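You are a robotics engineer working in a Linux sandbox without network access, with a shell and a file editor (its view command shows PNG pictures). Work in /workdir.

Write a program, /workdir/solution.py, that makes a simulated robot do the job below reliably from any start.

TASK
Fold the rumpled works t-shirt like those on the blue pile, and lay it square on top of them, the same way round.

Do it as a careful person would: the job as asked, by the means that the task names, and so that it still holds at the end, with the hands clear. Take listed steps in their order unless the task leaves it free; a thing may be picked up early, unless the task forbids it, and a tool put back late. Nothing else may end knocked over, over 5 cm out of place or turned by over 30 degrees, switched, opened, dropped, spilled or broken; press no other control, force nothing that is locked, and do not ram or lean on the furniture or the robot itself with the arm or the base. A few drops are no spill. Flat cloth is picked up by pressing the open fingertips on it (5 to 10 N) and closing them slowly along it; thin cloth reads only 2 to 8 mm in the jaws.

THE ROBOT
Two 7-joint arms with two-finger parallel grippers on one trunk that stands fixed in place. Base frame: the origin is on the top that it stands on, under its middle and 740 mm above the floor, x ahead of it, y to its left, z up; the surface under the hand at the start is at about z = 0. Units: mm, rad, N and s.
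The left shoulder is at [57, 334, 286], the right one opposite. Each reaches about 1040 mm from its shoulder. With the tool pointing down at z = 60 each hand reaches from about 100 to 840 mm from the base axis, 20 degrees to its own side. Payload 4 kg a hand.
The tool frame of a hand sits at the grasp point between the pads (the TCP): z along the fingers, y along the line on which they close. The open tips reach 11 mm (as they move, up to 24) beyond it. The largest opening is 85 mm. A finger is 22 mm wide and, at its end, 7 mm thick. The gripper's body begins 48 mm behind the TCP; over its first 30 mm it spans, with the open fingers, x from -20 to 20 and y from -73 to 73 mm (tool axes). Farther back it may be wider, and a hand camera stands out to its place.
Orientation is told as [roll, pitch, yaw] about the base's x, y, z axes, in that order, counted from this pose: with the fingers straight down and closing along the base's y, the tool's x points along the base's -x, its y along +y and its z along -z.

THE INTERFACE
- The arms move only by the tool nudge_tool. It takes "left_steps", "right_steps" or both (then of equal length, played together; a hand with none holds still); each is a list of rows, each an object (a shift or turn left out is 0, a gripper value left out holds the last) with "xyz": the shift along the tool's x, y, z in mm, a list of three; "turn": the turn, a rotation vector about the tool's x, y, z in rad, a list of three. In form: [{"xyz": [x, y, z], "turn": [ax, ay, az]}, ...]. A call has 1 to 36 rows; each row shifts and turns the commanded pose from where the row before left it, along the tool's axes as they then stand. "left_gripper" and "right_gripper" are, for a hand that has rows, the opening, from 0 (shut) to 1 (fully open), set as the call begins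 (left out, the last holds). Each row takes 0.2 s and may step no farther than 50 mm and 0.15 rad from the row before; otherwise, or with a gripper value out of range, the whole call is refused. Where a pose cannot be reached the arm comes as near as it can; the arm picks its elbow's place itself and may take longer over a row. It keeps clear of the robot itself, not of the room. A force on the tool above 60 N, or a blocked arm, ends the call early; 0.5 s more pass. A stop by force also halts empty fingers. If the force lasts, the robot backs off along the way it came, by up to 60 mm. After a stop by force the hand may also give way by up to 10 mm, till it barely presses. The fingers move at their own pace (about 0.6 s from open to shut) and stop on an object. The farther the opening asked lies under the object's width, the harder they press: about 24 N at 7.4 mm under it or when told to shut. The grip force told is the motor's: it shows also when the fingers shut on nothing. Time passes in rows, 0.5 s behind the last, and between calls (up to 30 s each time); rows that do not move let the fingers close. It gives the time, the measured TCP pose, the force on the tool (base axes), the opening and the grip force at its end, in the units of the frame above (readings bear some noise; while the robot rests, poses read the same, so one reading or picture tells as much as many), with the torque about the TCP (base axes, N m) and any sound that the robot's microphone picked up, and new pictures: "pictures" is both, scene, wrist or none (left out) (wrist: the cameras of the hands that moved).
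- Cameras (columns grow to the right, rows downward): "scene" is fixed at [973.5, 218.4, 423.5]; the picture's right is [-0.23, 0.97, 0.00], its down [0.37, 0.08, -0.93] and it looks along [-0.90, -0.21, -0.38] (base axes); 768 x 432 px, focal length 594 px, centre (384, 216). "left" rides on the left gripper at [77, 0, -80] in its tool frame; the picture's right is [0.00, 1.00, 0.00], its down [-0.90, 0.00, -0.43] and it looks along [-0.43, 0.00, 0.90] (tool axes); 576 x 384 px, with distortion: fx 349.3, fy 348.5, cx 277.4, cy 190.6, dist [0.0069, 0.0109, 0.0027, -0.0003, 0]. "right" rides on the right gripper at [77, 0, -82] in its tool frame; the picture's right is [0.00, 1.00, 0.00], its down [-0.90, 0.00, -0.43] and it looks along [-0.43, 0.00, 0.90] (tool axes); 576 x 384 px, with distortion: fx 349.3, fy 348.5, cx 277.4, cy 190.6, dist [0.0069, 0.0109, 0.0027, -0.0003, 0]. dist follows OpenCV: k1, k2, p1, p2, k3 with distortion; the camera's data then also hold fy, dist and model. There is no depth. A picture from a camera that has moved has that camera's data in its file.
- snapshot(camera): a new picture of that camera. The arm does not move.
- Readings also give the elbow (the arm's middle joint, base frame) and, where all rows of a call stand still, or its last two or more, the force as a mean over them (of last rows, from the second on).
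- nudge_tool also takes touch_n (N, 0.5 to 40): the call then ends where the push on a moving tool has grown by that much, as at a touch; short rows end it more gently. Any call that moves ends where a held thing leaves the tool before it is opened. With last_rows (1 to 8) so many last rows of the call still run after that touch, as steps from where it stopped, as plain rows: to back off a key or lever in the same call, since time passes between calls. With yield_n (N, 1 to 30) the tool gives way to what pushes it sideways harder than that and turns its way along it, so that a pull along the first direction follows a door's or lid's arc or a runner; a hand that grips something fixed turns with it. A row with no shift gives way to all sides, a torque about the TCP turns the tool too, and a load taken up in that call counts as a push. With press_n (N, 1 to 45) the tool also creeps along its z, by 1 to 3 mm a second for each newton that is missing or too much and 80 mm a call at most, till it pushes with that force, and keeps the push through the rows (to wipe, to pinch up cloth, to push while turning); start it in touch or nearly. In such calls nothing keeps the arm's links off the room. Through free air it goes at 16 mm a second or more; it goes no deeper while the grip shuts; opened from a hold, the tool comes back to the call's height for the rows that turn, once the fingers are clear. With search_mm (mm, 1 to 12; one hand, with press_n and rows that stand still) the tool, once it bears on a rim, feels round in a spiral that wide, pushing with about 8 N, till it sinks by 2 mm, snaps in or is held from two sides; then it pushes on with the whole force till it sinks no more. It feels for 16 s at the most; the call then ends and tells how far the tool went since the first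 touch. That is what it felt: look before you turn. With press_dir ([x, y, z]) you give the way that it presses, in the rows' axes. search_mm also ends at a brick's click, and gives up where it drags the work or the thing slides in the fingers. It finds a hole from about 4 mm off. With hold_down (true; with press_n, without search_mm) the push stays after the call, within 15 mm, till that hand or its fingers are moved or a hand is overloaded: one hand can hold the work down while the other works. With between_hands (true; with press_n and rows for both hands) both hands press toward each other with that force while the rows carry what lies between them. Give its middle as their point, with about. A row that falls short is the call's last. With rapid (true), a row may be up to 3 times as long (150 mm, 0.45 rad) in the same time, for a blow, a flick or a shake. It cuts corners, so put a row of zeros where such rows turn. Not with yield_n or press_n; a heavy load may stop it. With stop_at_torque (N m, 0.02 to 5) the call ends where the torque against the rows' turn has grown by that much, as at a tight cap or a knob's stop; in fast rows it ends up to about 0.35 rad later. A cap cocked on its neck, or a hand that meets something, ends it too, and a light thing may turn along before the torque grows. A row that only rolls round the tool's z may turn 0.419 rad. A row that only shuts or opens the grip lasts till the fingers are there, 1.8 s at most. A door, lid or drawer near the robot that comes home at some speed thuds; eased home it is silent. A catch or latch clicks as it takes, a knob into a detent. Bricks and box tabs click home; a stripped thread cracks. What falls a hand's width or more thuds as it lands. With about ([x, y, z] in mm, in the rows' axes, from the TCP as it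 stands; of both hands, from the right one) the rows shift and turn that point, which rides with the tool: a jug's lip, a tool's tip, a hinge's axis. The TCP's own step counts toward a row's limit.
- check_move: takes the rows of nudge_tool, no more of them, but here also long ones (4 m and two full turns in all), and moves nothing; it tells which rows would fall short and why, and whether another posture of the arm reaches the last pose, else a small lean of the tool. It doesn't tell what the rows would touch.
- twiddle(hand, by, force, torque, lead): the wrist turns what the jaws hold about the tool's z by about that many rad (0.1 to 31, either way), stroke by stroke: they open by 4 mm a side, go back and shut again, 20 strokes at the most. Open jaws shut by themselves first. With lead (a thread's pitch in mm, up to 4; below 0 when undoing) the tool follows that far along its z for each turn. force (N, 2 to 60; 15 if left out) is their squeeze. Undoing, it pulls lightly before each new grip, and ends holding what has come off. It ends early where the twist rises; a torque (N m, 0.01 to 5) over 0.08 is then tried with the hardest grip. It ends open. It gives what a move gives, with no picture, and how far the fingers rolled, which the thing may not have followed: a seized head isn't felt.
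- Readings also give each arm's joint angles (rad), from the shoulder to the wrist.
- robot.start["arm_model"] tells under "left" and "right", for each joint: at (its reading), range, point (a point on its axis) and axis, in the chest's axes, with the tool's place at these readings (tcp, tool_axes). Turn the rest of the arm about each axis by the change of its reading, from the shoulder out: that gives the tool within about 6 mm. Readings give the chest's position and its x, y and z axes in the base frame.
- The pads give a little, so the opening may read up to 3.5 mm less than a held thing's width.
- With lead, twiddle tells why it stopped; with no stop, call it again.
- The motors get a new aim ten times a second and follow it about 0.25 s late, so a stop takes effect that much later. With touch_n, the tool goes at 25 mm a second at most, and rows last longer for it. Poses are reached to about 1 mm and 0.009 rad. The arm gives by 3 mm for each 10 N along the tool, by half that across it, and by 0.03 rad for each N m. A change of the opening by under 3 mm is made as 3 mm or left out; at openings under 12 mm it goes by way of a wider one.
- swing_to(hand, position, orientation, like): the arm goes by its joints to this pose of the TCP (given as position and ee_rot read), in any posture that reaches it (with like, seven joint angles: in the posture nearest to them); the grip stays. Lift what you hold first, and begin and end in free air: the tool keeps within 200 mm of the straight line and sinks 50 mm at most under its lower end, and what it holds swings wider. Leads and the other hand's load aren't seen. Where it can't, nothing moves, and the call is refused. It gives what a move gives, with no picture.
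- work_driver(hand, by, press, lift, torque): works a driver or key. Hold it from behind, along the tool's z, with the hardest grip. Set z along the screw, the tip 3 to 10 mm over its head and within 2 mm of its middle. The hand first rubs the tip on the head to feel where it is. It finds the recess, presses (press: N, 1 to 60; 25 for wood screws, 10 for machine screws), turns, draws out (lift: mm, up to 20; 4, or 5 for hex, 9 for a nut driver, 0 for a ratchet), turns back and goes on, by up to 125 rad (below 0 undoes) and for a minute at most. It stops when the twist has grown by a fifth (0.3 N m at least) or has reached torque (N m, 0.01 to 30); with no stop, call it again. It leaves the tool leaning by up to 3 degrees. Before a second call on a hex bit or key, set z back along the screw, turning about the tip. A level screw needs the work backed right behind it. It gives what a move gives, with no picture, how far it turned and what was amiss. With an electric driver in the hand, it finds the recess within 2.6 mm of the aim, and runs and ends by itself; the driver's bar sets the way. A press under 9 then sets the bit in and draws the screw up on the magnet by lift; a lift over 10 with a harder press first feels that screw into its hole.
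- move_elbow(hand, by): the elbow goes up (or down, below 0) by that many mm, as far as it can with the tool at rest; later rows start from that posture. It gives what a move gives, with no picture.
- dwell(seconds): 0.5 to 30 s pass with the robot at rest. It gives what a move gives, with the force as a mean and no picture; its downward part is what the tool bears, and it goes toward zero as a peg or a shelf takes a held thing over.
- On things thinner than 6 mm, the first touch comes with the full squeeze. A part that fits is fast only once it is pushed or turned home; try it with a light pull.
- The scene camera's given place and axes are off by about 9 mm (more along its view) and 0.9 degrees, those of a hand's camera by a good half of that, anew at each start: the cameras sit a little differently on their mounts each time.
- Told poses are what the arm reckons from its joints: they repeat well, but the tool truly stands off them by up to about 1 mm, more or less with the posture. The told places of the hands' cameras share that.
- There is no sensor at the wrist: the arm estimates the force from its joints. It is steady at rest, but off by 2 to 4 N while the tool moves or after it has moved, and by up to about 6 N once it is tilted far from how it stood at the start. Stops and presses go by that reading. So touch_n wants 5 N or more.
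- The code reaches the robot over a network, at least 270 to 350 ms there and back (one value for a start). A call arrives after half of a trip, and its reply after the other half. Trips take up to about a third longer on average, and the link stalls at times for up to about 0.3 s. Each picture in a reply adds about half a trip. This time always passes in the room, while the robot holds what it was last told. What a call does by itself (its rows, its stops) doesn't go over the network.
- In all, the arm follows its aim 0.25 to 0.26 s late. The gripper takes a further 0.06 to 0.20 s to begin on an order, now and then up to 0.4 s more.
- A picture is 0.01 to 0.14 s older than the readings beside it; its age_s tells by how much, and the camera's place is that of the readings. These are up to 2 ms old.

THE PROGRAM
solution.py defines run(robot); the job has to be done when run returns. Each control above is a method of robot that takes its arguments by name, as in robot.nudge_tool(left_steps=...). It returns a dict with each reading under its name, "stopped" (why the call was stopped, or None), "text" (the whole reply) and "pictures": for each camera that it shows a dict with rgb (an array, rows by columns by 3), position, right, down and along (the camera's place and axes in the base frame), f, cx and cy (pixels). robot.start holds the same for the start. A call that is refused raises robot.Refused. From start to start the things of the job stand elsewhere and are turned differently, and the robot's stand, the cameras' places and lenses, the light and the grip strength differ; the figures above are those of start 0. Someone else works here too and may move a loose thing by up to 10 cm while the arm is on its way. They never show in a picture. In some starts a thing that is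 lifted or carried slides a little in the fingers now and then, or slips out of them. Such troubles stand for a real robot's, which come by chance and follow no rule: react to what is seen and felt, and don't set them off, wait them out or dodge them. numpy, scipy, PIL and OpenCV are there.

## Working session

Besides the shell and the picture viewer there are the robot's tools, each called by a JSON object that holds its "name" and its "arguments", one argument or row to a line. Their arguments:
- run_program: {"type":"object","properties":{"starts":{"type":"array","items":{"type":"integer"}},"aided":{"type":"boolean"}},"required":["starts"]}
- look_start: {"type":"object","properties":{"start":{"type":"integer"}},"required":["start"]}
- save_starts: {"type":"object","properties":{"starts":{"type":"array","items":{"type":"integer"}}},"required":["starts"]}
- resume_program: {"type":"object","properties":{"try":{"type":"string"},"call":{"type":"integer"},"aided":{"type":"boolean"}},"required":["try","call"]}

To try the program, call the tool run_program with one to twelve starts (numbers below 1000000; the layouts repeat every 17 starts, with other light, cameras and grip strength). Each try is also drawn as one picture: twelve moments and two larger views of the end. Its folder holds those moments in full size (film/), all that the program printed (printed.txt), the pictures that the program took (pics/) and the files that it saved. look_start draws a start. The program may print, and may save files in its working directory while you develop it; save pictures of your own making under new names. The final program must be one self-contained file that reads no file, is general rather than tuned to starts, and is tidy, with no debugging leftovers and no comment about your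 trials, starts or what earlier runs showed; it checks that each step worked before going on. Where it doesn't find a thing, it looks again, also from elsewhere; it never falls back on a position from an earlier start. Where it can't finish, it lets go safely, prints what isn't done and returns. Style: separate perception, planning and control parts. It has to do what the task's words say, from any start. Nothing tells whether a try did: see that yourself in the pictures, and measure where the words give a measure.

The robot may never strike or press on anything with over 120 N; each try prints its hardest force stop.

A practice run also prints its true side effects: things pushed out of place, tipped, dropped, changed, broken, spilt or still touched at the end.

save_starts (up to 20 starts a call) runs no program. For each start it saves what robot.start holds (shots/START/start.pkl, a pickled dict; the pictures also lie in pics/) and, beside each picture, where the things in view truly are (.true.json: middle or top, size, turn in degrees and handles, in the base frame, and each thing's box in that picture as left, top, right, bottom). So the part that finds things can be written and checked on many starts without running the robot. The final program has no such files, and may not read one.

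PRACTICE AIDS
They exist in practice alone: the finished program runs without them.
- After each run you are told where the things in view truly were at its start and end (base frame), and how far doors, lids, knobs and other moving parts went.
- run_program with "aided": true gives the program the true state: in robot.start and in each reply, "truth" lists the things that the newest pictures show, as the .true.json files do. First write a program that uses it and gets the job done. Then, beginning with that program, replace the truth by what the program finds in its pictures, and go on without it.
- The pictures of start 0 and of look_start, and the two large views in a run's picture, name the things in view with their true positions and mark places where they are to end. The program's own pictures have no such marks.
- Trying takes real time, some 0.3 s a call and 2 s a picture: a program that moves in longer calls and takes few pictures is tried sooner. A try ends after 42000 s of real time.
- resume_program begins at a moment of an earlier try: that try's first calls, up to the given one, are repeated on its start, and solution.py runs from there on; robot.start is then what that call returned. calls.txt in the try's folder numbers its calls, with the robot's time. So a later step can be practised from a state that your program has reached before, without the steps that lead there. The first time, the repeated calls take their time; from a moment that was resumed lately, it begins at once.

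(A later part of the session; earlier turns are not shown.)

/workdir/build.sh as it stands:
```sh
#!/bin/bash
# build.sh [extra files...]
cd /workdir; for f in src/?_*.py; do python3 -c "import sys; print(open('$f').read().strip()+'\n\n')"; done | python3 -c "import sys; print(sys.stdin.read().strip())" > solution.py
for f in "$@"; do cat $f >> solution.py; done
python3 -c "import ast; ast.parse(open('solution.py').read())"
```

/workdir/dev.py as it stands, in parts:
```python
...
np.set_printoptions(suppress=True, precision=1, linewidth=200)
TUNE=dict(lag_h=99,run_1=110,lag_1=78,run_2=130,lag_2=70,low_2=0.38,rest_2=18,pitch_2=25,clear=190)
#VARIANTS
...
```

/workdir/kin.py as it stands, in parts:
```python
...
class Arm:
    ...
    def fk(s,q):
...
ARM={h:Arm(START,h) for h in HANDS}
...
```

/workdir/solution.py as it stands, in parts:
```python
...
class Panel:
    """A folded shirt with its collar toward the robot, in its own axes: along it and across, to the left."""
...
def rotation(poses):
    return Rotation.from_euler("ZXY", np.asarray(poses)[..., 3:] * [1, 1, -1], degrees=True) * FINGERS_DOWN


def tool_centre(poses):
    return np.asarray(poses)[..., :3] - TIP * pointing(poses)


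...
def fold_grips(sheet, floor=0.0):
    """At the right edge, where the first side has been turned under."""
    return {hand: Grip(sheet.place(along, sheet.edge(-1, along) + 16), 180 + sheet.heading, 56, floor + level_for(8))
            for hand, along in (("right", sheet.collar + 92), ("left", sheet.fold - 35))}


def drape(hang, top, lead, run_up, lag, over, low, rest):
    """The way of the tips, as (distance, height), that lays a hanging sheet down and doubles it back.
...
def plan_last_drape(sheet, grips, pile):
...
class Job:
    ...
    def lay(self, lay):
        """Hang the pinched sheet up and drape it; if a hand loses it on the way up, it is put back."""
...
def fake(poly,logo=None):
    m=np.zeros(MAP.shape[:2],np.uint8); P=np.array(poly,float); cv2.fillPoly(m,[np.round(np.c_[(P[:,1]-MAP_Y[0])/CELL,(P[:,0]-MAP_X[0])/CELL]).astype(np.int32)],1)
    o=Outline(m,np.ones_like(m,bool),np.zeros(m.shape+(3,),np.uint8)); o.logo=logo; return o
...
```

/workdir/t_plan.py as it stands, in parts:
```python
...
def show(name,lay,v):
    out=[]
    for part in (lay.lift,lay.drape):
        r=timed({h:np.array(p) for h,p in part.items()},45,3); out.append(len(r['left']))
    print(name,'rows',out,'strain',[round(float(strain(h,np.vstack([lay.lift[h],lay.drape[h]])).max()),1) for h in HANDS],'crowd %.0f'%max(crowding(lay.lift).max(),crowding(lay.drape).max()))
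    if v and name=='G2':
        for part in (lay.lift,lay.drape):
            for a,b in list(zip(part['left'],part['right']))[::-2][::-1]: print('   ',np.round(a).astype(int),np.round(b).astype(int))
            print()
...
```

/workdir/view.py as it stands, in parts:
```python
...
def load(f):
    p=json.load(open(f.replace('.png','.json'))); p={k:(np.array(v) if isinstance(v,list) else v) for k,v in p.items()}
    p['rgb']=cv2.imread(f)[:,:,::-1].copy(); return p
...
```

```bash
cd /workdir && sed -i "s/if v and name=='G2':/if v and name in sys.argv:/" t_plan.py && python3 t_plan.py 685,524 G1 G2 | grep -v panel | head -48
```

```text
H rows [22, 23] strain [0.3, 0.3] crowd 0
0.38843560218811035
G1 rows [19, 23] strain [0.2, 0.2] crowd 22
    [ 358 -344   19  180    8   -2] [ 558 -327   17  180   -7   -1]
    [ 357 -319   91  180   16   -1] [ 558 -303   89  180  -12   -2]
    [ 354 -268  175  180   17   -1] [ 558 -254  174  180  -15   -1]
    [ 352 -217  260  180   14   -1] [ 558 -205  259  180  -16   -1]
    [ 350 -166  344  180   15    0] [ 558 -156  344  180  -20   -1]
    [ 350 -100  414  180   19   -1] [558 -92 414 180 -26  -1]
    [350 -33 484 180  24  -1] [558 -28 484 180 -34  -2]
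    [350  34 555 180  31  -3] [558  36 555 180 -44  -5]
    [350 100 625 180  39  -6] [558 100 625 180 -54 -10]

    [350  27 625 180  37  -5] [558  27 625 180 -53  -9]
    [350 -42 592 180  32  -3] [558 -42 592 180 -47  -7]
    [ 350 -107  527  180   25   -1] [ 558 -107  527  180  -38   -4]
    [ 350 -172  462  180   20   -1] [ 558 -172  462  180  -30   -2]
    [ 350 -198  393  180   16    0] [ 558 -198  393  180  -24   -1]
    [ 350 -156  325  180   12    0] [ 558 -156  325  180  -19    0]
    [350 -89 261 180   9   0] [558 -89 261 180 -14   0]
    [350 -21 198 180   7   0] [558 -21 198 180 -10   0]
    [350  41 135 180   5  -1] [558  41 135 180  -8   1]
    [350  96  71 180   4  -2] [558  96  71 180  -5   1]
    [350 151   8 180   2  -4] [558 151   8 180  -2   2]

G2 rows [19, 20] strain [0.1, 2.3] crowd 4
    [ 551 -180   50  180    2    0] [ 314 -180   50  180   -3   -1]
    [ 559 -121  124  180    1    0] [ 322 -121  124  180   -6    0]
    [567 -62 197 180   1  -1] [330 -62 197 180  -9   0]
    [576  -3 270 180   1  -1] [339  -3 270 180 -13   0]
    [585  61 334 180   1  -3] [348  61 334 180 -18   0]
    [594 130 390 180   2  -7] [357 130 390 180 -24   0]
    [604 199 446 180   3 -13] [367 199 446 180 -32   1]
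    [613 267 501 180   3 -20] [376 267 501 180 -43   2]
    [623 336 557 180   1 -29] [386 336 557 180 -54   4]

    [623 380 557 180  -1 -30] [386 380 557 180 -59   5]
    [623 466 557 180  -5 -30] [386 466 557 180 -70   5]
    [623 533 490 180  -9 -20] [386 533 490 180 -73   4]
    [623 599 424 180 -12 -13] [386 599 424 180 -80   0]
    [623 666 358 180 -14  -9] [386 666 358 180 -90 -10]
    [623 651 282 180 -14  -3] [386 651 282 180 -77  -7]
    [623 600 220 180 -15  -1] [386 600 220 180 -61  -4]
    [623 549 157 180 -17  -1] [386 549 157 180 -48  -1]
    [623 492 102 180 -19  -1] [386 492 102 180 -39   0]
    [623 429  54 180 -20  -1] [386 429  54 180 -33  -2]

1.13775634765625
```

```bash
cd /workdir && sed -i 's/clear=190/clear=175/' dev.py && ./build.sh dev.py air.py && python3 t_plan.py 685,524 G1 | grep -v panel | head -40
```

```text
H rows [22, 23] strain [0.3, 0.3] crowd 0
0.40777134895324707
G1 rows [19, 23] strain [0.2, 0.2] crowd 8
    [ 358 -344   19  180    9   -3] [ 558 -327   17  180   -4   -1]
    [ 357 -319   91  180   13   -3] [ 558 -303   89  180   -9    0]
    [ 354 -268  175  180   14   -1] [ 558 -254  174  180  -13    0]
    [ 352 -217  260  180   15   -1] [ 558 -205  259  180  -16    0]
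    [ 350 -166  344  180   18    0] [ 558 -156  344  180  -21    0]
    [ 350 -100  414  180   21   -1] [558 -92 414 180 -27  -1]
    [350 -33 484 180  26  -1] [558 -28 484 180 -35  -2]
    [350  34 555 180  32  -3] [558  36 555 180 -44  -5]
    [350 100 625 180  39  -6] [558 100 625 180 -54 -10]

    [350  27 625 180  37  -4] [558  27 625 180 -53  -9]
    [350 -42 592 180  33  -3] [558 -42 592 180 -47  -7]
    [ 350 -107  527  180   26   -1] [ 558 -107  527  180  -38   -4]
    [ 350 -172  462  180   20   -1] [ 558 -172  462  180  -30   -2]
    [ 350 -198  393  180   16    0] [ 558 -198  393  180  -24   -1]
    [ 350 -156  325  180   13    0] [ 558 -156  325  180  -19    0]
    [350 -89 261 180   9   0] [558 -89 261 180 -14   0]
    [350 -21 198 180   7   0] [558 -21 198 180 -10   0]
    [350  41 135 180   5   0] [558  41 135 180  -7   0]
    [350  96  71 180   3  -1] [558  96  71 180  -4   1]
    [350 151   8 180   1  -2] [558 151   8 180  -2   1]

G2 rows [19, 20] strain [0.1, 2.1] crowd 2
1.090505599975586
H rows [22, 23] strain [0.3, 0.3] crowd 0
0.40412068367004395
G1 rows [19, 23] strain [0.2, 0.2] crowd 10
G2 rows [19, 20] strain [0.1, 0.7] crowd 2
1.2215514183044434
H rows [22, 23] strain [0.3, 0.3] crowd 0
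0.4833822250366211
G1 rows [19, 23] strain [0.2, 0.2] crowd 16
G2 rows [17, 20] strain [0.6, 0.2] crowd 1
1.173185110092163
H rows [22, 23] strain [0.3, 0.3] crowd 0
0.4685356616973877
G1 rows [19, 23] strain [0.2, 0.2] crowd 8
```

{"name": "run_program", "arguments": {
  "starts": [0,4,9,12,3]
}}

```text
start 0: the program ran to its end; ended at 211 s after 88 calls; force stops 0; side effects: none; picture: runs/012_start0/film.png
truly, at the start (base frame, mm): works t-shirt middle [460.0, 43.0, 12.0], its own corners (two of the hem, then the upper outer ends) [[426.0, 261.0, 2.0], [362.0, -232.0, 2.0], [508.0, 23.0, 34.0], [608.0, 26.0, 28.0]], the middle of its top edge [281.0, 155.0, 2.0], 37% lying open; folded works t-shirt middle [477.0, 524.0, 29.0], turned 91.0 degrees; folded works t-shirt middle [459.0, 519.0, 9.0], turned 89.0 degrees
truly, at the end (base frame, mm): works t-shirt middle [460.0, 43.0, 12.0], its own corners (two of the hem, then the upper outer ends) [[426.0, 261.0, 2.0], [362.0, -232.0, 2.0], [508.0, 23.0, 34.0], [608.0, 26.0, 28.0]], the middle of its top edge [281.0, 155.0, 2.0], 37% lying open; folded works t-shirt middle [477.0, 524.0, 29.0], turned 91.0 degrees; folded works t-shirt middle [459.0, 519.0, 9.0], turned 89.0 degrees
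    !! left hand out of reach, approached as far as the arm can row 4 (row 4: the arm would meet the other arm; short by 7.0 mm and 0.0 rad)
      OFF right [  2.5 -32.2  29.9] 1.7 deg [386.4 493.7 523.6 180.9 -69.9   2.9]
Not done: the shirt is not folded on the pile; an arm was held up on its way

start 4: the program ran to its end; ended at 175 s after 64 calls; force stops 0; side effects: none; picture: runs/012_start4/film.png
truly, at the start (base frame, mm): works t-shirt middle [325.0, -102.0, 12.0], its own corners (two of the hem, then the upper outer ends) [[245.0, 103.0, 2.0], [288.0, -393.0, 2.0], [376.0, -112.0, 34.0], [473.0, -88.0, 28.0]], the middle of its top edge [126.0, -32.0, 2.0], 37% lying open; folded works t-shirt middle [377.0, 374.0, 29.0], turned 91.0 degrees; folded works t-shirt middle [359.0, 369.0, 9.0], turned 89.0 degrees
truly, at the end (base frame, mm): works t-shirt middle [325.0, -102.0, 12.0], its own corners (two of the hem, then the upper outer ends) [[245.0, 103.0, 2.0], [288.0, -393.0, 2.0], [376.0, -112.0, 34.0], [473.0, -88.0, 28.0]], the middle of its top edge [126.0, -32.0, 2.0], 37% lying open
64 travel.move[11] t=174.5 08:39:25  | l [278, 373, 566] F0 w85.2 e[-43, 214, 677] | r [401, -100, 290] F0 w30.0 e[129, -232, 689]

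start 9: the program ran to its end; ended at 179 s after 63 calls; force stops 0; side effects: none; picture: runs/012_start9/film.png
truly, at the start (base frame, mm): works t-shirt middle [366.0, 43.0, 12.0], its own corners (two of the hem, then the upper outer ends) [[263.0, 238.0, 2.0], [362.0, -250.0, 2.0], [418.0, 39.0, 34.0], [512.0, 74.0, 28.0]], the middle of its top edge [161.0, 91.0, 2.0], 37% lying open; folded works t-shirt middle [376.0, 524.0, 29.0], turned 91.0 degrees; folded works t-shirt middle [359.0, 519.0, 9.0], turned 89.0 degrees
truly, at the end (base frame, mm): works t-shirt middle [366.0, 43.0, 12.0], its own corners (two of the hem, then the upper outer ends) [[263.0, 238.0, 2.0], [362.0, -250.0, 2.0], [418.0, 39.0, 34.0], [512.0, 74.0, 28.0]], the middle of its top edge [161.0, 91.0, 2.0], 37% lying open
63 travel.move[11] t=178.8 08:39:50  | l [278, 525, 565] F0 w85.2 e[34, 280, 703] | r [399, -101, 287] F0 w30.0 e[141, -252, 691]

start 12: the program ran to its end; ended at 199 s after 83 calls; force stops 0; side effects: none; picture: runs/012_start12/film.png
truly, at the start (base frame, mm): works t-shirt middle [347.0, 38.0, 12.0], its own corners (two of the hem, then the upper outer ends) [[217.0, 216.0, 2.0], [383.0, -253.0, 2.0], [398.0, 41.0, 34.0], [486.0, 89.0, 28.0]], the middle of its top edge [137.0, 56.0, 2.0], 37% lying open; folded works t-shirt middle [427.0, 474.0, 29.0], turned 91.0 degrees; folded works t-shirt middle [409.0, 469.0, 9.0], turned 89.0 degrees
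truly, at the end (base frame, mm): works t-shirt middle [347.0, 38.0, 12.0], its own corners (two of the hem, then the upper outer ends) [[217.0, 216.0, 2.0], [383.0, -253.0, 2.0], [398.0, 41.0, 34.0], [486.0, 89.0, 28.0]], the middle of its top edge [137.0, 56.0, 2.0], 37% lying open; folded works t-shirt middle [427.0, 474.0, 29.0], turned 91.0 degrees; folded works t-shirt middle [409.0, 469.0, 9.0], turned 89.0 degrees
    !! left hand out of reach, approached as far as the arm can row 6 (row 6: joint 3, 6 at its end (1 is at the shoulder); short by 25.0 mm and 0.017 rad)
      OFF left [36.4  0.5  0.8] 1.8 deg [262.9 178.  698.   90.  -50.   -4.1]
Not done: the shirt is not folded on the pile; an arm was held up on its way

start 3: the program ran to its end; ended at 193 s after 72 calls; force stops 0; side effects: none; picture: runs/012_start3/film.png
truly, at the start (base frame, mm): works t-shirt middle [476.0, -84.0, 12.0], its own corners (two of the hem, then the upper outer ends) [[431.0, 132.0, 2.0], [390.0, -364.0, 2.0], [524.0, -102.0, 34.0], [624.0, -95.0, 28.0]], the middle of its top edge [292.0, 20.0, 2.0], 37% lying open; folded works t-shirt middle [477.0, 374.0, 29.0], turned 91.0 degrees; folded works t-shirt middle [459.0, 369.0, 9.0], turned 89.0 degrees
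truly, at the end (base frame, mm): works t-shirt middle [476.0, -84.0, 12.0], its own corners (two of the hem, then the upper outer ends) [[431.0, 132.0, 2.0], [390.0, -364.0, 2.0], [524.0, -102.0, 34.0], [624.0, -95.0, 28.0]], the middle of its top edge [292.0, 20.0, 2.0], 37% lying open
      OFF left [-5.4 -1.3  1. ] 0.3 deg [ 353.9 -330.5   95.   180.     2.8   -5.3]
      OFF left [-4.7 -1.8  1.3] 0.6 deg [ 353.1 -330.5   95.   180.     0.    -4. ]
72 travel.move[11] t=192.8 08:41:06  | l [343, 375, 562] F0 w85.3 e[-58, 413, 682] | r [400, -100, 291] F1 w30.0 e[186, -313, 687]
```

```bash
cd /workdir && grep -v "^      pose" runs/012_start0/log.txt | tail -62 | cut -c1-200 | grep -v "^      OFF right" | head -42
```

```text
      OFF left [  -8.9 -141.4  137. ] 15.2 deg [621.4 631.  389.9 180.9 -12.8  -9.6]
69 move[7] t=179.8 08:38:59  | l [606, 483, 559] F0 w0.0 e[314, 298, 620] | r [379, 590, 391] F0 w0.0 e[303, -25, 443]
    !! left hand out of reach, approached as far as the arm can row 1 (row 1: joint 1 at its end (1 is at the shoulder); short by 45.0 mm and 0.14 rad)
      OFF left [ -14.3 -131.7  272.2] 22.2 deg [621.5 624.1 250.3 180.9 -14.5  -2.1]
70 move[6] t=180.9 08:39:03  | l [606, 486, 556] F0 w0.0 e[316, 297, 618] | r [380, 606, 377] F2 w0.0 e[295, -9, 425]
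    !! left hand out of reach, approached as far as the arm can row 1 (row 1: joint 1 at its end (1 is at the shoulder); short by 45.0 mm and 0.14 rad)
      OFF left [ -14.6 -128.5  268.6] 21.4 deg [621.5 624.1 250.3 180.9 -14.5  -2.1]
71 move[5] t=182.1 08:39:06  | l [605, 489, 552] F0 w0.0 e[318, 297, 617] | r [379, 620, 355] F4 w0.0 e[284, 6, 405]
    !! left hand out of reach, approached as far as the arm can row 1 (row 1: joint 1 at its end (1 is at the shoulder); short by 45.0 mm and 0.14 rad)
      OFF left [ -15.6 -125.4  264.7] 20.8 deg [621.5 624.1 250.3 180.9 -14.5  -2.1]
72 move[4] t=183.2 08:39:10  | l [606, 492, 546] F0 w0.0 e[317, 296, 618] | r [380, 615, 307] F2 w0.0 e[282, 7, 405]
    !! left hand out of reach, approached as far as the arm can row 1 (row 1: joint 1 at its end (1 is at the shoulder); short by 44.0 mm and 0.14 rad)
      OFF left [ -14.5 -122.8  259.4] 19.8 deg [621.5 624.1 250.3 180.9 -14.5  -2.1]
73 move[3] t=184.6 08:39:13  | l [605, 495, 540] F0 w0.0 e[321, 297, 615] | r [379, 605, 286] F1 w0.0 e[280, 5, 415]
    !! left hand out of reach, approached as far as the arm can row 1 (row 1: joint 1 at its end (1 is at the shoulder); short by 42.0 mm and 0.122 rad)
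      OFF left [ -15.  -119.5  252.5] 18.7 deg [621.5 624.1 250.3 180.9 -14.5  -2.1]
74 move[2] t=186.5 08:39:18  | l [607, 499, 529] F0 w0.0 e[324, 295, 612] | r [380, 592, 271] F0 w0.0 e[282, 1, 421]
    !! left hand out of reach, approached as far as the arm can row 1 (row 1: joint 1 at its end (1 is at the shoulder); short by 39.0 mm and 0.105 rad)
      OFF left [ -13.7 -115.5  241.8] 16.6 deg [621.5 624.1 250.3 180.9 -14.5  -2.1]
75 move[6] t=188.5 08:39:24  | l [607, 503, 518] F0 w0.0 e[331, 298, 606] | r [383, 583, 265] F-1 w0.0 e[283, -3, 428]
    !! left hand out of reach, approached as far as the arm can row 1 (row 1: joint 1 at its end (1 is at the shoulder); short by 38.0 mm and 0.122 rad)
      OFF left [-16.   -8.2 356.2] 17.4 deg [623.  523.1 125.5 180.9 -18.3  -0.2]
76 move[5] t=190.4 08:39:32  | l [608, 508, 500] F0 w0.0 e[343, 297, 596] | r [381, 569, 244] F0 w0.0 e[281, -3, 432]
    !! left hand out of reach, approached as far as the arm can row 1 (row 1: joint 1 at its end (1 is at the shoulder); short by 32.0 mm and 0.087 rad)
      OFF left [-15.2  -3.5 338.7] 14.3 deg [623.  523.1 125.5 180.9 -18.3  -0.2]
77 move[4] t=192.2 08:39:39  | l [617, 520, 302] F2 w0.0 e[406, 212, 496] | r [385, 494, 154] F0 w0.0 e[280, -5, 436]
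      OFF left [ -6.1   9.4 140.8] 0.4 deg [623.  523.1 125.5 180.9 -18.3  -0.2]
78 move[1] t=194.4 08:39:47  | l [619, 517, 252] F1 w0.0 e[403, 198, 492] | r [386, 494, 153] F0 w0.0 e[281, -4, 434]
      OFF left [-3.6  5.6 90.8] 0.4 deg [623.  523.1 125.5 180.9 -18.3  -0.2]
79 move[1] t=195.4 08:39:50  | l [621, 514, 204] F1 w0.0 e[400, 192, 492] | r [385, 494, 154] F0 w0.0 e[282, -6, 438]
      OFF left [-1.9  3.4 42.2] 0.4 deg [623.  523.1 125.5 180.9 -18.3  -0.2]
80 move[1] t=196.5 08:39:53  | l [623, 511, 161] F1 w0.0 e[402, 194, 490] | r [385, 494, 154] F0 w0.0 e[282, -6, 438]
81 move[5] t=199.5 08:40:01  | l [624, 413, 130] F2 w0.0 e[361, 172, 535] | r [387, 406, 129] F0 w0.0 e[288, -38, 485]
82 [6] t=203.3 08:40:13  | l [624, 404, 220] F2 w30.1 e[329, 222, 592] | r [386, 396, 217] F0 w30.1 e[274, -52, 518]
83 travel.move[12] t=204.3 08:40:17  | l [624, 404, 220] F1 w30.1 e[329, 222, 591] | r [386, 390, 218] F0 w30.1 e[274, -56, 523]
    !! right hand out of reach, approached as far as the arm can row 1 (row 1: the arm would meet the other arm; short by 40.0 mm and 0.035 rad)
84 travel.move[11] t=206.1 08:40:24  | l [624, 404, 220] F2 w30.1 e[329, 222, 592] | r [387, 390, 219] F0 w30.1 e[274, -56, 523]
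    !! right hand out of reach, approached as far as the arm can row 1 (row 1: the arm would meet the other arm; short by 50.0 mm and 0.087 rad)
85 travel.move[10] t=207.1 08:40:27  | l [624, 404, 220] F2 w30.1 e[329, 222, 592] | r [387, 390, 219] F0 w30.1 e[274, -56, 523]
    !! right hand out of reach, approached as far as the arm can row 1 (row 1: the arm would meet the other arm; short by 50.0 mm and 0.14 rad)
86 travel.move[9] t=208.1 08:40:29  | l [624, 404, 220] F2 w30.1 e[329, 222, 592] | r [387, 390, 219] F0 w30.1 e[274, -56, 523]
    !! right hand out of reach, approached as far as the arm can row 1 (row 1: the arm would meet the other arm; short by 50.0 mm and 0.157 rad)
```

```bash
cd /workdir && grep -n -B3 -A3 '!!' runs/012_start12/log.txt | cut -c1-220 | head -70
```

```text
30-22 move[7] t=75.3 08:34:30  | l [373, 180, 680] F-1 w0.0 e[90, 396, 701] | r [375, -279, 681] F0 w0.0 e[-17, -366, 698]
31-      pose [398.6 178.  650.4  90.  -38.9  -1.6] [ 398.6 -278.   650.4  270.    38.3   -0.6]
32-23 move[7] t=77.6 08:34:37  | l [270, 181, 723] F0 w0.0 e[53, 413, 699] | r [247, -279, 723] F2 w0.0 e[-114, -404, 662]
33:    !! left hand out of reach, approached as far as the arm can row 6 (row 6: joint 3, 6 at its end (1 is at the shoulder); short by 25.0 mm and 0.017 rad)
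34-      OFF left [36.4  0.5  0.8] 1.8 deg [262.9 178.  698.   90.  -50.   -4.1]
35-      OFF right [12.8 -0.1  0.7] 0.9 deg [ 262.9 -278.   698.   270.    50.    -1.5]
36-24 move[1] t=78.7 08:34:40  | l [270, 181, 722] F0 w0.0 e[53, 413, 699] | r [234, -279, 723] F0 w0.0 e[-121, -409, 657]
37:    !! left hand out of reach, approached as far as the arm can row 1 (row 1: joint 3, 6 at its end (1 is at the shoulder); short by 36.0 mm and 0.035 rad)
38-      OFF left [35.9  0.4  0.1] 1.8 deg [262.9 178.  698.   90.  -50.   -4.1]
39-25 move[1] t=79.7 08:34:43  | l [269, 181, 722] F0 w0.0 e[54, 415, 698] | r [234, -279, 722] F0 w0.0 e[-124, -408, 656]
40:    !! left hand out of reach, approached as far as the arm can row 1 (row 1: joint 3, 6 at its end (1 is at the shoulder); short by 35.0 mm and 0.035 rad)
41-      OFF left [35.4  0.4 -0. ] 1.7 deg [262.9 178.  698.   90.  -50.   -4.1]
42-26 move[1] t=80.7 08:34:46  | l [268, 180, 722] F0 w0.0 e[54, 414, 698] | r [234, -279, 722] F0 w0.0 e[-122, -407, 657]
43:    !! left hand out of reach, approached as far as the arm can row 1 (row 1: joint 3, 6 at its end (1 is at the shoulder); short by 35.0 mm and 0.035 rad)
44-      OFF left [34.2 -0.8  0.2] 1.7 deg [262.9 178.  698.   90.  -50.   -4.1]
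45-27 move[1] t=81.8 08:34:51  | l [268, 180, 721] F0 w0.0 e[54, 417, 698] | r [233, -279, 722] F0 w0.0 e[-124, -408, 656]
46:    !! left hand out of reach, approached as far as the arm can row 1 (row 1: joint 3, 6 at its end (1 is at the shoulder); short by 34.0 mm and 0.035 rad)
47-      OFF left [34.1 -0.9 -1. ] 1.7 deg [262.9 178.  698.   90.  -50.   -4.1]
48-28 move[1] t=82.8 08:34:53  | l [268, 180, 721] F0 w0.0 e[54, 417, 698] | r [235, -280, 722] F0 w0.0 e[-121, -408, 658]
49:    !! left hand out of reach, approached as far as the arm can row 1 (row 1: joint 3, 6 at its end (1 is at the shoulder); short by 34.0 mm and 0.035 rad)
50-      OFF left [34.1 -0.8 -0.9] 1.7 deg [262.9 178.  698.   90.  -50.   -4.1]
51-      pose [262.9 178.  698.   90.  -50.   -4.1] [ 262.9 -278.   698.   270.    50.    -1.5]
52-29 move[7] t=83.8 08:34:56  | l [267, 180, 720] F0 w0.0 e[54, 418, 698] | r [244, -279, 714] F2 w0.0 e[-118, -408, 659]
53:    !! left hand out of reach, approached as far as the arm can row 1 (row 1: joint 3, 6 at its end (1 is at the shoulder); short by 24.0 mm and 0.0 rad)
54-      OFF left [-117.2    1.3  130.4] 17.8 deg [403.7 178.  557.2  90.  -30.9  -0.7]
55-      OFF right [-140.7   -0.4  123.8] 18.1 deg [ 403.7 -278.   557.2  270.    30.7   -0.3]
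56-30 move[6] t=85.8 08:35:02  | l [386, 179, 590] F0 w0.0 e[53, 396, 702] | r [384, -277, 590] F0 w0.0 e[-25, -378, 695]
--
95-51 move[5] t=138.6 08:37:48  | l [353, 153, 133] F0 w0.0 e[113, 149, 662] | r [558, 153, 136] F1 w0.0 e[349, -86, 471]
96-      pose [350.  151.6  95.  180.    1.3  -2.3] [558.  151.6  95.  180.   -1.6   1.3]
97-52 [6] t=141.7 08:37:56  | l [352, 163, 224] F-1 w30.0 e[67, 210, 689] | r [556, 161, 214] F0 w30.0 e[351, -62, 429]
98:    !! right hand out of reach, approached as far as the arm can row 6 (row 6: joint 4 at its end (1 is at the shoulder); short by 10.0 mm and 0.0 rad)
99-      OFF right [-2.4  1.2 -8.6] 0.3 deg [558.  161.2 185.  180.   -1.6   1.3]
100-53 [1] t=142.7 08:37:59  | l [349, 162, 222] F0 w30.0 e[67, 206, 688] | r [557, 160, 218] F0 w30.0 e[351, -61, 428]
101:    !! right hand out of reach, approached as far as the arm can row 1 (row 1: joint 4 at its end (1 is at the shoulder); short by 5.0 mm and 0.0 rad)
102-54 travel.move[11] t=146.6 08:38:11  | l [292, 474, 564] F-1 w30.0 e[-68, 528, 635] | r [283, -2, 565] F0 w30.0 e[91, -272, 701]
103-      panel z12 deg -0.0 collar 222 fold 586 len 364 left 190 right -196 w 386 neck -52 logo [463. -55.] full 0.96 True
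104-55 travel.move[19] t=151.3 08:38:21  | l [551, -177, 130] F0 w30.0 e[293, 23, 454] | r [316, -181, 133] F0 w30.0 e[148, -271, 693]
--
118-63 move[6] t=170.1 08:39:15  | l [559, 449, 559] F0 w0.0 e[226, 301, 672] | r [338, 412, 544] F-1 w0.0 e[221, -116, 610]
119-      pose [573.1 449.7 523.6 181.2  -0.7 -21.5] [336.2 444.8 523.6 181.2 -58.7   3.6]
120-64 move[7] t=171.3 08:39:19  | l [560, 464, 542] F1 w0.0 e[243, 298, 664] | r [338, 425, 529] F2 w0.0 e[224, -107, 603]
121:    !! left hand out of reach, approached as far as the arm can row 2 (row 2: the arm would meet the other arm; short by 14.0 mm and 0.017 rad)
122:    !! right hand out of reach, approached as far as the arm can row 2 (row 2: the arm would meet the other arm; short by 18.0 mm and 0.0 rad)
123-      OFF right [   3.1 -119.2  123.3] 6.4 deg [333.4 578.4 390.  181.2 -65.2   1.7]
124-      OFF left [  -4.7 -114.3  114.8] 11.6 deg [570.4 583.2 390.  181.2  -6.5  -9.1]
125-65 move[6] t=172.5 08:39:24  | l [560, 467, 541] F1 w0.0 e[246, 301, 662] | r [338, 439, 516] F-1 w0.0 e[224, -96, 595]
126:    !! left hand out of reach, approached as far as the arm can row 1 (row 1: the arm would meet the other arm; short by 11.0 mm and 0.017 rad)
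127-      OFF right [   3.2 -104.6  110.5] 6.2 deg [333.4 578.4 390.  181.2 -65.2   1.7]
128-      OFF left [  -4.2 -112.1  113.3] 11.1 deg [570.4 583.2 390.  181.2  -6.5  -9.1]
129-66 move[5] t=173.5 08:39:28  | l [561, 472, 536] F1 w0.0 e[253, 298, 659] | r [338, 465, 492] F1 w0.0 e[226, -80, 581]
130:    !! left hand out of reach, approached as far as the arm can row 1 (row 1: the arm would meet the other arm; short by 41.0 mm and 0.052 rad)
131-      OFF right [  2.7 -78.5  85.7] 4.7 deg [333.4 578.4 390.  181.2 -65.2   1.7]
132-      OFF left [  -3.6 -107.2  108.7] 10.5 deg [570.4 583.2 390.  181.2  -6.5  -9.1]
133-67 move[4] t=174.6 08:39:31  | l [561, 479, 528] F1 w0.0 e[265, 300, 652] | r [338, 492, 462] F1 w0.0 e[229, -61, 562]
134:    !! left hand out of reach, approached as far as the arm can row 1 (row 1: the arm would meet the other arm; short by 39.0 mm and 0.087 rad)
135-      OFF right [  2.5 -52.3  55.7] 3.8 deg [333.4 578.4 390.  181.2 -65.2   1.7]
136-      OFF left [ -3.5 -99.8 100.8] 8.9 deg [570.4 583.2 390.  181.2  -6.5  -9.1]
137-68 move[3] t=175.6 08:39:34  | l [561, 482, 525] F2 w0.0 e[267, 300, 651] | r [338, 518, 434] F3 w0.0 e[232, -44, 542]
138:    !! left hand out of reach, approached as far as the arm can row 1 (row 1: the arm would meet the other arm; short by 45.0 mm and 0.105 rad)
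139-      OFF right [  2.3 -25.8  27.6] 2.1 deg [333.4 578.4 390.  181.2 -65.2   1.7]
140-      OFF left [ -3.6 -96.6  97.6] 8.2 deg [570.4 583.2 390.  181.2  -6.5  -9.1]
141-69 move[2] t=176.6 08:39:38  | l [560, 485, 522] F2 w0.0 e[274, 299, 647] | r [336, 534, 415] F0 w0.0 e[232, -34, 530]
142:    !! left hand out of reach, approached as far as the arm can row 1 (row 1: the arm would meet the other arm; short by 47.0 mm and 0.122 rad)
143-      OFF right [ 0.3 -9.8  9.4] 1.0 deg [333.4 578.4 390.  181.2 -65.2   1.7]
144-      OFF left [ -4.  -94.   95.1] 7.9 deg [570.4 583.2 390.  181.2  -6.5  -9.1]
145-      pose [570.5 574.3 398.9 181.2  -6.2  -9.6] [333.6 569.5 398.9 181.2 -64.6   2.1]
146-70 move[6] t=177.8 08:39:42  | l [562, 488, 519] F1 w0.0 e[277, 300, 645] | r [335, 545, 401] F1 w0.0 e[233, -27, 521]
147:    !! left hand out of reach, approached as far as the arm can row 1 (row 1: the arm would meet the other arm; short by 45.0 mm and 0.122 rad)
148-      OFF right [  1.3   4.2 127.6] 12.3 deg [333.6 571.5 250.4 181.2 -53.2  -0.7]
```

```bash
cd /workdir && cat kin.py; head -5 runs/012_start0/calls.txt | cut -c1-300; ls runs/012_start0; sed -n 1,200p runs/012_start0/log.txt | grep -v "^      OFF\|^      pose" | cut -c1-170 | sed -n 44,72p
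```

```text
import numpy as np, pickle
from scipy.spatial.transform import Rotation as Rot
from lib import *
class Arm:
    def __init__(s,start,h):
        m=start['arm_model'][h]; s.at=np.array(m['at']); s.rng=np.array(m['range'])
        s.c=np.array(start['chest position'])
        s.pt=np.array(m['point'])+s.c; s.ax=np.array(m['axis']); s.ax/=np.linalg.norm(s.ax,axis=1)[:,None]
        s.tcp=np.array(m['tcp'])+s.c; s.R=Rot.from_matrix(np.array(m['tool_axes']).T).as_matrix()
    def fk(s,q):
        R=np.eye(3); t=np.zeros(3); P=[];A=[]
        for i in range(7):
            P.append(R@s.pt[i]+t); A.append(R@s.ax[i])
            a=s.ax[i]; th=q[i]-s.at[i]
            K=np.array([[0,-a[2],a[1]],[a[2],0,-a[0]],[-a[1],a[0],0]])
            Q=np.eye(3)+np.sin(th)*K+(1-np.cos(th))*K@K
            t=t+R@(s.pt[i]-Q@s.pt[i]); R=R@Q
        return R@s.tcp+t,R@s.R,np.array(P),np.array(A)
    def ik(s,p,Rg,q,it=60,margin=0.03):
        q=np.array(q,float); lo=s.rng[:,0]+margin; hi=s.rng[:,1]-margin
        for _ in range(it):
            x,R,P,A=s.fk(q)
            e=np.r_[(p-x)/300,Rot.from_matrix(Rg@R.T).as_rotvec()]
            if np.linalg.norm(e)<1e-3: break
            J=np.r_[np.cross(A,x-P).T/300,A.T]
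            n=np.linalg.norm(e)
            if n>0.3: e=e*0.3/n
            act=np.ones(7,bool)
            for _ in range(3):
                Ja=J*act
                dq=Ja.T@np.linalg.solve(Ja@Ja.T+1e-3*np.eye(6),e)
                bad=((q+dq>hi)&(q>=hi-1e-9))|((q+dq<lo)&(q<=lo+1e-9))
                if not (bad&act).any(): break
                act&=~bad
            q=np.clip(q+dq,lo,hi)
        x,R,P,A=s.fk(q)
        return q,np.linalg.norm(p-x),Rot.from_matrix(Rg@R.T).magnitude()
START=pickle.load(open('/workdir/shots/0/start.pkl','rb'))
ARM={h:Arm(START,h) for h in HANDS}
if __name__=='__main__':
    a=ARM['left']
    x,R,P,A=a.fk(np.zeros(7)); print(x,P.round(),A.round(2))
    print(a.fk([-0.176, 0.37, -0.637, 1.028, 0.134, 2.007, 2.738])[0])
    for pitch in (0,-25,-45,-70,-90):
        print('pitch',pitch,'(tool leaning forward); rows z, columns x 150..950, y=250')
        for z in (900,800,700,600,500,400,300,150,10):
            line=''
            for x in range(150,1000,50):
                Rg=Rot.from_euler('y',np.radians(pitch)).as_matrix()@O(0,0,180)
                q,e,r=a.ik(np.array([x,250,z]),Rg,[0.1,0.3,0,1.5,0,1.2,0.])
                line+=' #' if e<2 and r<0.01 else ' .'
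            print('%4d'%z,line)
1 8.1 s swing_to
2 16.0 s swing_to
3 19.5 s nudge_tool
4 23.3 s nudge_tool
5 27.0 s nudge_tool
calls.txt
film
film.png
log.txt
pics
printed.txt
solution.py
36 move[7] t=111.2 08:35:35  | l [348, -246, 168] F-1 w0.0 e[331, 125, 534] | r [558, -249, 170] F-1 w0.0 e[290, -330, 638]
37 move[7] t=113.4 08:35:43  | l [349, -153, 339] F-2 w0.0 e[297, 235, 620] | r [557, -165, 338] F0 w0.0 e[247, -319, 663]
38 move[7] t=115.7 08:35:48  | l [348, -35, 486] F-2 w0.0 e[225, 358, 672] | r [557, -63, 482] F0 w0.0 e[259, -304, 656]
39 move[7] t=118.0 08:35:52  | l [345, 93, 623] F-2 w0.0 e[155, 449, 678] | r [553, 44, 616] F-2 w0.0 e[260, -289, 654]
40 move[3] t=119.4 08:35:56  | l [344, 125, 657] F-2 w0.0 e[144, 468, 675] | r [551, 70, 647] F0 w0.0 e[249, -285, 659]
41 move[6] t=121.6 08:36:01  | l [346, -21, 625] F-1 w0.0 e[210, 352, 679] | r [552, -70, 620] F0 w0.0 e[250, -337, 661]
42 move[7] t=124.6 08:36:12  | l [348, -159, 499] F0 w0.0 e[268, 209, 631] | r [556, -193, 495] F0 w0.0 e[244, -357, 663]
43 move[6] t=127.4 08:36:21  | l [349, -149, 361] F0 w0.0 e[299, 226, 616] | r [557, -171, 361] F0 w0.0 e[245, -327, 664]
44 move[7] t=129.8 08:36:27  | l [349, -17, 236] F-2 w0.0 e[300, 319, 632] | r [558, -30, 235] F0 w0.0 e[292, -232, 623]
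45 move[6] t=132.0 08:36:33  | l [350, 98, 133] F0 w0.0 e[304, 366, 627] | r [559, 90, 131] F0 w0.0 e[330, -124, 534]
46 move[5] t=133.8 08:36:40  | l [349, 152, 133] F0 w0.0 e[279, 399, 638] | r [560, 148, 132] F0 w0.0 e[340, -76, 471]
47 [6] t=138.6 08:36:56  | l [348, 162, 224] F0 w30.1 e[212, 426, 666] | r [559, 156, 221] F0 w30.1 e[357, -73, 436]
48 travel.move[12] t=142.4 08:37:06  | l [342, 521, 566] F0 w30.1 e[-24, 552, 634] | r [282, -1, 564] F0 w30.1 e[143, -274, 695]
      panel z12 deg -0.0 collar 222 fold 586 len 364 left 190 right -196 w 386 neck -52 logo [463. -55.] full 0.96 True
49 travel.move[19] t=148.0 08:37:21  | l [550, -179, 134] F0 w30.1 e[275, 3, 442] | r [314, -181, 133] F0 w30.1 e[190, -335, 686]
50 pinch.move[5] t=149.9 08:37:25  | l [551, -180, 134] F1 w56.0 e[302, 11, 417] | r [314, -181, 133] F0 w56.0 e[190, -335, 686]
51 pinch[4] t=152.1 08:37:31  | l [551, -180, 134] F0 w0.0 e[302, 11, 417] | r [314, -181, 133] F0 w0.0 e[190, -335, 686]
      grips [ 314.  -180.   -12.8  180.     0.     0. ] [ 551.  -180.   -12.8  180.     0.     0. ]
52 move[7] t=155.2 08:37:41  | l [559, -120, 163] F0 w0.0 e[271, 22, 481] | r [322, -126, 161] F-2 w0.0 e[185, -335, 688]
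53 move[7] t=158.2 08:37:49  | l [576, -4, 309] F-1 w0.0 e[272, 88, 558] | r [340, -15, 306] F-2 w0.0 e[165, -329, 693]
54 move[7] t=160.4 08:37:55  | l [591, 140, 440] F-2 w0.0 e[255, 165, 621] | r [362, 123, 434] F0 w0.0 e[220, -276, 671]
55 move[7] t=162.8 08:38:04  | l [605, 293, 562] F0 w0.0 e[237, 242, 658] | r [386, 265, 551] F0 w0.0 e[262, -200, 631]
56 move[3] t=164.3 08:38:08  | l [608, 332, 593] F-1 w0.0 e[238, 265, 662] | r [392, 300, 578] F0 w0.0 e[273, -190, 621]
57 move[6] t=166.2 08:38:15  | l [606, 454, 590] F-1 w0.0 e[268, 298, 650] | r [391, 426, 566] F1 w0.0 e[295, -134, 575]
    !! left hand out of reach, approached as far as the arm can row 4 (row 4: the arm would meet the other arm; short by 7.0 mm and 0.0 rad)
58 move[2] t=167.4 08:38:17  | l [606, 459, 587] F0 w0.0 e[275, 299, 646] | r [390, 448, 548] F0 w0.0 e[299, -118, 559]
    !! left hand out of reach, approached as far as the arm can row 1 (row 1: the arm would meet the other arm; short by 30.0 mm and 0.052 rad)
59 move[1] t=168.6 08:38:21  | l [607, 465, 582] F-1 w0.0 e[284, 299, 641] | r [389, 458, 536] F0 w0.0 e[301, -115, 555]
    !! left hand out of reach, approached as far as the arm can row 1 (row 1: the arm would meet the other arm; short by 37.0 mm and 0.07 rad)
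```

```bash
cd /workdir && grep -l check_move *.py runs/*/solution.py | head; grep -rh -i "check" runs/00[0-9]_*/printed.txt | head -10 | cut -c1-400; python3 -c "
import pickle,numpy as np
s=pickle.load(open('shots/0/start.pkl','rb'))
for h in ('left','right'):
    m=s['arm_model'][h]; print(h,m['range'],m['at'])
import kin
a=kin.ARM['left']
x,R,P,A=a.fk(np.zeros(7)); print(x,R.round(2),P.round(),A.round(2))
"; ls runs
```

```text
left [[-3.05433, 3.05433], [-2.19911, 2.19911], [-3.05433, 3.05433], [0.03491, 2.53073], [-3.05433, 3.05433], [-2.04204, 2.04204], [-3.05433, 3.05433]] [-0.66078, 0.52657, -1.23953, 1.57324, 0.50457, 1.40185, 2.52113]
right [[-3.05433, 3.05433], [-2.19911, 2.19911], [-3.05433, 3.05433], [0.03491, 2.53073], [-3.05433, 3.05433], [-2.04204, 2.04204], [-3.05433, 3.05433]] [0.06528, 0.40492, -0.6449, 1.49994, 0.24679, 1.31737, 2.40821]
[  60.09584383  328.50641369 1330.41356013] [[-1.  0. -0.]
 [-0. -1.  0.]
 [-0.  0.  1.]] [[  60.  330.  158.]
 [  60.  335.  286.]
 [  60.  342.  496.]
 [  60.  335.  707.]
 [  60.  329.  915.]
 [  60.  329. 1021.]
 [  60.  328. 1188.]] [[ 0.  0. -1.]
 [-0.  1.  0.]
 [-0. -0.  1.]
 [-0.  1. -0.]
 [-0.  0.  1.]
 [-0.  1. -0.]
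 [-0.  0.  1.]]
002_start1
003_start2
004_start2
005_start2
006_start0
006_start2
006_start3
006_start5
007_start0
007_start10
007_start14
007_start2
007_start3
007_start5
007_start6
007_start8
008_start0
008_start11
008_start15
008_start3
008_start5
008_start9
009_start0
009_start10
009_start11
009_start14
009_start15
009_start16
009_start2
009_start3
009_start5
009_start6
009_start8
009_start9
010_start0
010_start1
010_start12
010_start13
010_start15
010_start16
010_start3
010_start4
010_start5
010_start7
010_start8
010_start9
011_start0
011_start1
011_start11
011_start12
011_start13
011_start14
011_start16
011_start3
011_start4
011_start7
011_start8
011_start9
012_start0
012_start12
012_start3
012_start4
012_start9
```

```bash
cd /workdir && cat > t_arm.py <<'E'
import time,sys
exec(open('solution.py').read())
import kin
def pile(E,PY):
    PX=E-208.5; return Panel(fake([(PX-178,PY+60),(PX-150,PY+139),(PX+178,PY+139),(PX+178,PY-138),(PX-150,PY-138),(PX-178,PY-60)],np.array([PX+61,PY])),30.)
def ik(h,pose,q,it=30): return kin.ARM[h].ik(tool_centre(pose),rotation(pose).as_matrix(),q,it)
def elbow(h,q): return kin.ARM[h].fk(q)[2][3]
if __name__=='__main__':
    p=pile(685,524); xf=585; xn=xf-362
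    sh=Panel(fake([(xn,20),(xn+75,190),(xf,190),(xf,-195),(xn+35,-195),(xn,-130)],np.array([xn+240,-55.])),12.)
    g=fold_grips(sh); lay=plan_last_drape(sh,g,p)
    for h,seed in (('right',[0,0.3,0,1.4,0,1.4,0]),('left',[0.9,1.2,0,0.5,0,1.4,0.9]),('left',[0.9,1.2,0.6,0.5,-0.6,1.4,0.9]),('left',[0.9,1.2,-0.6,0.5,0.6,1.4,0.9])):
        path=np.vstack([lay.lift[h],lay.drape[h]]); q=ik(h,path[0],seed,100)[0]; print(h)
        for i,(a,b) in enumerate(zip(path,path[1:])):
            for x in np.linspace(a,b,4)[1:]: q,e,r=ik(h,x,q)
            if i%4==0: print('  ',tool_centre(b).round(),elbow(h,q).round(),(q*100).round(),round(e))
E
python3 t_arm.py
```

```text
      panel z30 deg -0.0 collar 298 fold 654 len 356 left 664 right 386 w 278 neck 525 logo [537.5 524. ] full 0.99 True
      panel z12 deg -0.0 collar 222 fold 586 len 364 left 190 right -196 w 386 neck -52 logo [463. -55.] full 0.96 True
right
   [ 314. -181.   88.] [ 202. -279.  679.] [ 38.  37. -14. 231.   5.  44. -55.] 0
   [331. -68. 234.] [ 133. -299.  699.] [ 47.  19. -24. 191.  -8.  95. -66.] 0
   [348.  50. 371.] [ 148. -281.  694.] [ 57.  25. -29. 142. -14. 127. -81.] 0
   [367. 179. 478.] [ 195. -230.  672.] [ 67.  42. -32.  94. -19. 137. -94.] 0
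   [388. 306. 580.] [ 243. -179.  633.] [ 72.  60. -39.  57. -33. 124. -95.] 0
   [388. 464. 536.] [ 273. -103.  569.] [ 84.  84. -48.  57. -42.  77. -78.] 0
   [383. 595. 395.] [296. -20. 445.] [ 94. 119. -81.  61. -48.  12. -33.] 0
   [382. 590. 265.] [250.  13. 439.] [108. 120. -25.  58. -63.  30. -60.] 0
   [385. 499. 154.] [240.  16. 444.] [111. 118.   4.  57. -47.  75. -87.] 0
left
   [ 550. -179.   88.] [317.  39. 447.] [ 86. 117.  25.  57. -24. 139. -73.] 0
   [567. -62. 235.] [301. 115. 555.] [ 75.  87.  26.  75. -20. 152. -57.] 0
   [582.  61. 372.] [283. 187. 613.] [ 59.  68.  29.  69. -15. 173. -40.] 0
   [595. 199. 483.] [239. 258. 660.] [ 41.  47.  32.  71. -11. 175. -17.] 0
   [605. 335. 591.] [209. 310. 679.] [ 17.  36.  36.  59. -15. 173.   9.] 0
   [608. 493. 558.] [239. 356. 666.] [-11.  44.  39.  57. -18. 172.  40.] 0
   [617. 623. 427.] [308. 406. 617.] [-28.  66.  42.  60. -14. 166.  57.] 0
   [622. 616. 288.] [339. 385. 596.] [-17.  74.  45.  91.  -8. 140.  51.] 0
   [623. 512. 162.] [356. 306. 584.] [ 10.  77.  48. 130.  -2. 105.  25.] 0
left
   [ 550. -179.   88.] [286.   4. 426.] [ 98. 122.  79.  58. -74. 147. -58.] 0
   [567. -62. 235.] [273.  62. 531.] [ 92.  94.  84.  76. -65. 161. -38.] 0
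   [582.  61. 372.] [269. 133. 593.] [ 78.  74.  89.  71. -56. 180. -22.] 0
   [595. 199. 483.] [240. 204. 645.] [ 65.  54.  95.  72. -48. 180.   0.] 0
   [605. 335. 591.] [222. 269. 670.] [ 41.  41.  98.  60. -51. 177.  22.] 0
   [608. 493. 558.] [262. 321. 655.] [  8.  49.  97.  58. -55. 177.  53.] 0
   [617. 623. 427.] [337. 374. 600.] [-13.  72.  96.  61. -54. 171.  71.] 0
   [622. 616. 288.] [375. 334. 565.] [  1.  83.  99.  92. -49. 147.  72.] 0
   [623. 512. 162.] [381. 228. 538.] [ 33.  91. 101. 131. -49. 112.  58.] 0
left
   [ 550. -179.   88.] [357.  76. 442.] [ 72. 120. -35.  55.  33. 140. -90.] 0
   [567. -62. 235.] [345. 167. 549.] [ 54.  90. -38.  73.  30. 153. -79.] 0
   [582.  61. 372.] [315. 240. 608.] [ 36.  70. -39.  67.  30. 175. -60.] 0
   [595. 199. 483.] [258. 313. 657.] [ 11.  50. -40.  69.  30. 176. -36.] 0
   [605. 335. 591.] [213. 358. 677.] [-15.  38. -40.  57.  28. 173.  -7.] 0
   [608. 493. 558.] [228. 405. 664.] [-39.  46. -36.  55.  28. 172.  24.] 0
   [617. 623. 427.] [285. 459. 617.] [-50.  67. -29.  57.  37. 168.  39.] 0
   [622. 616. 288.] [310. 460. 598.] [-46.  74. -25.  89.  41. 144.  25.] 0
   [623. 512. 162.] [338. 408. 592.] [-26.  76. -20. 128.  51. 113. -11.] 0
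```

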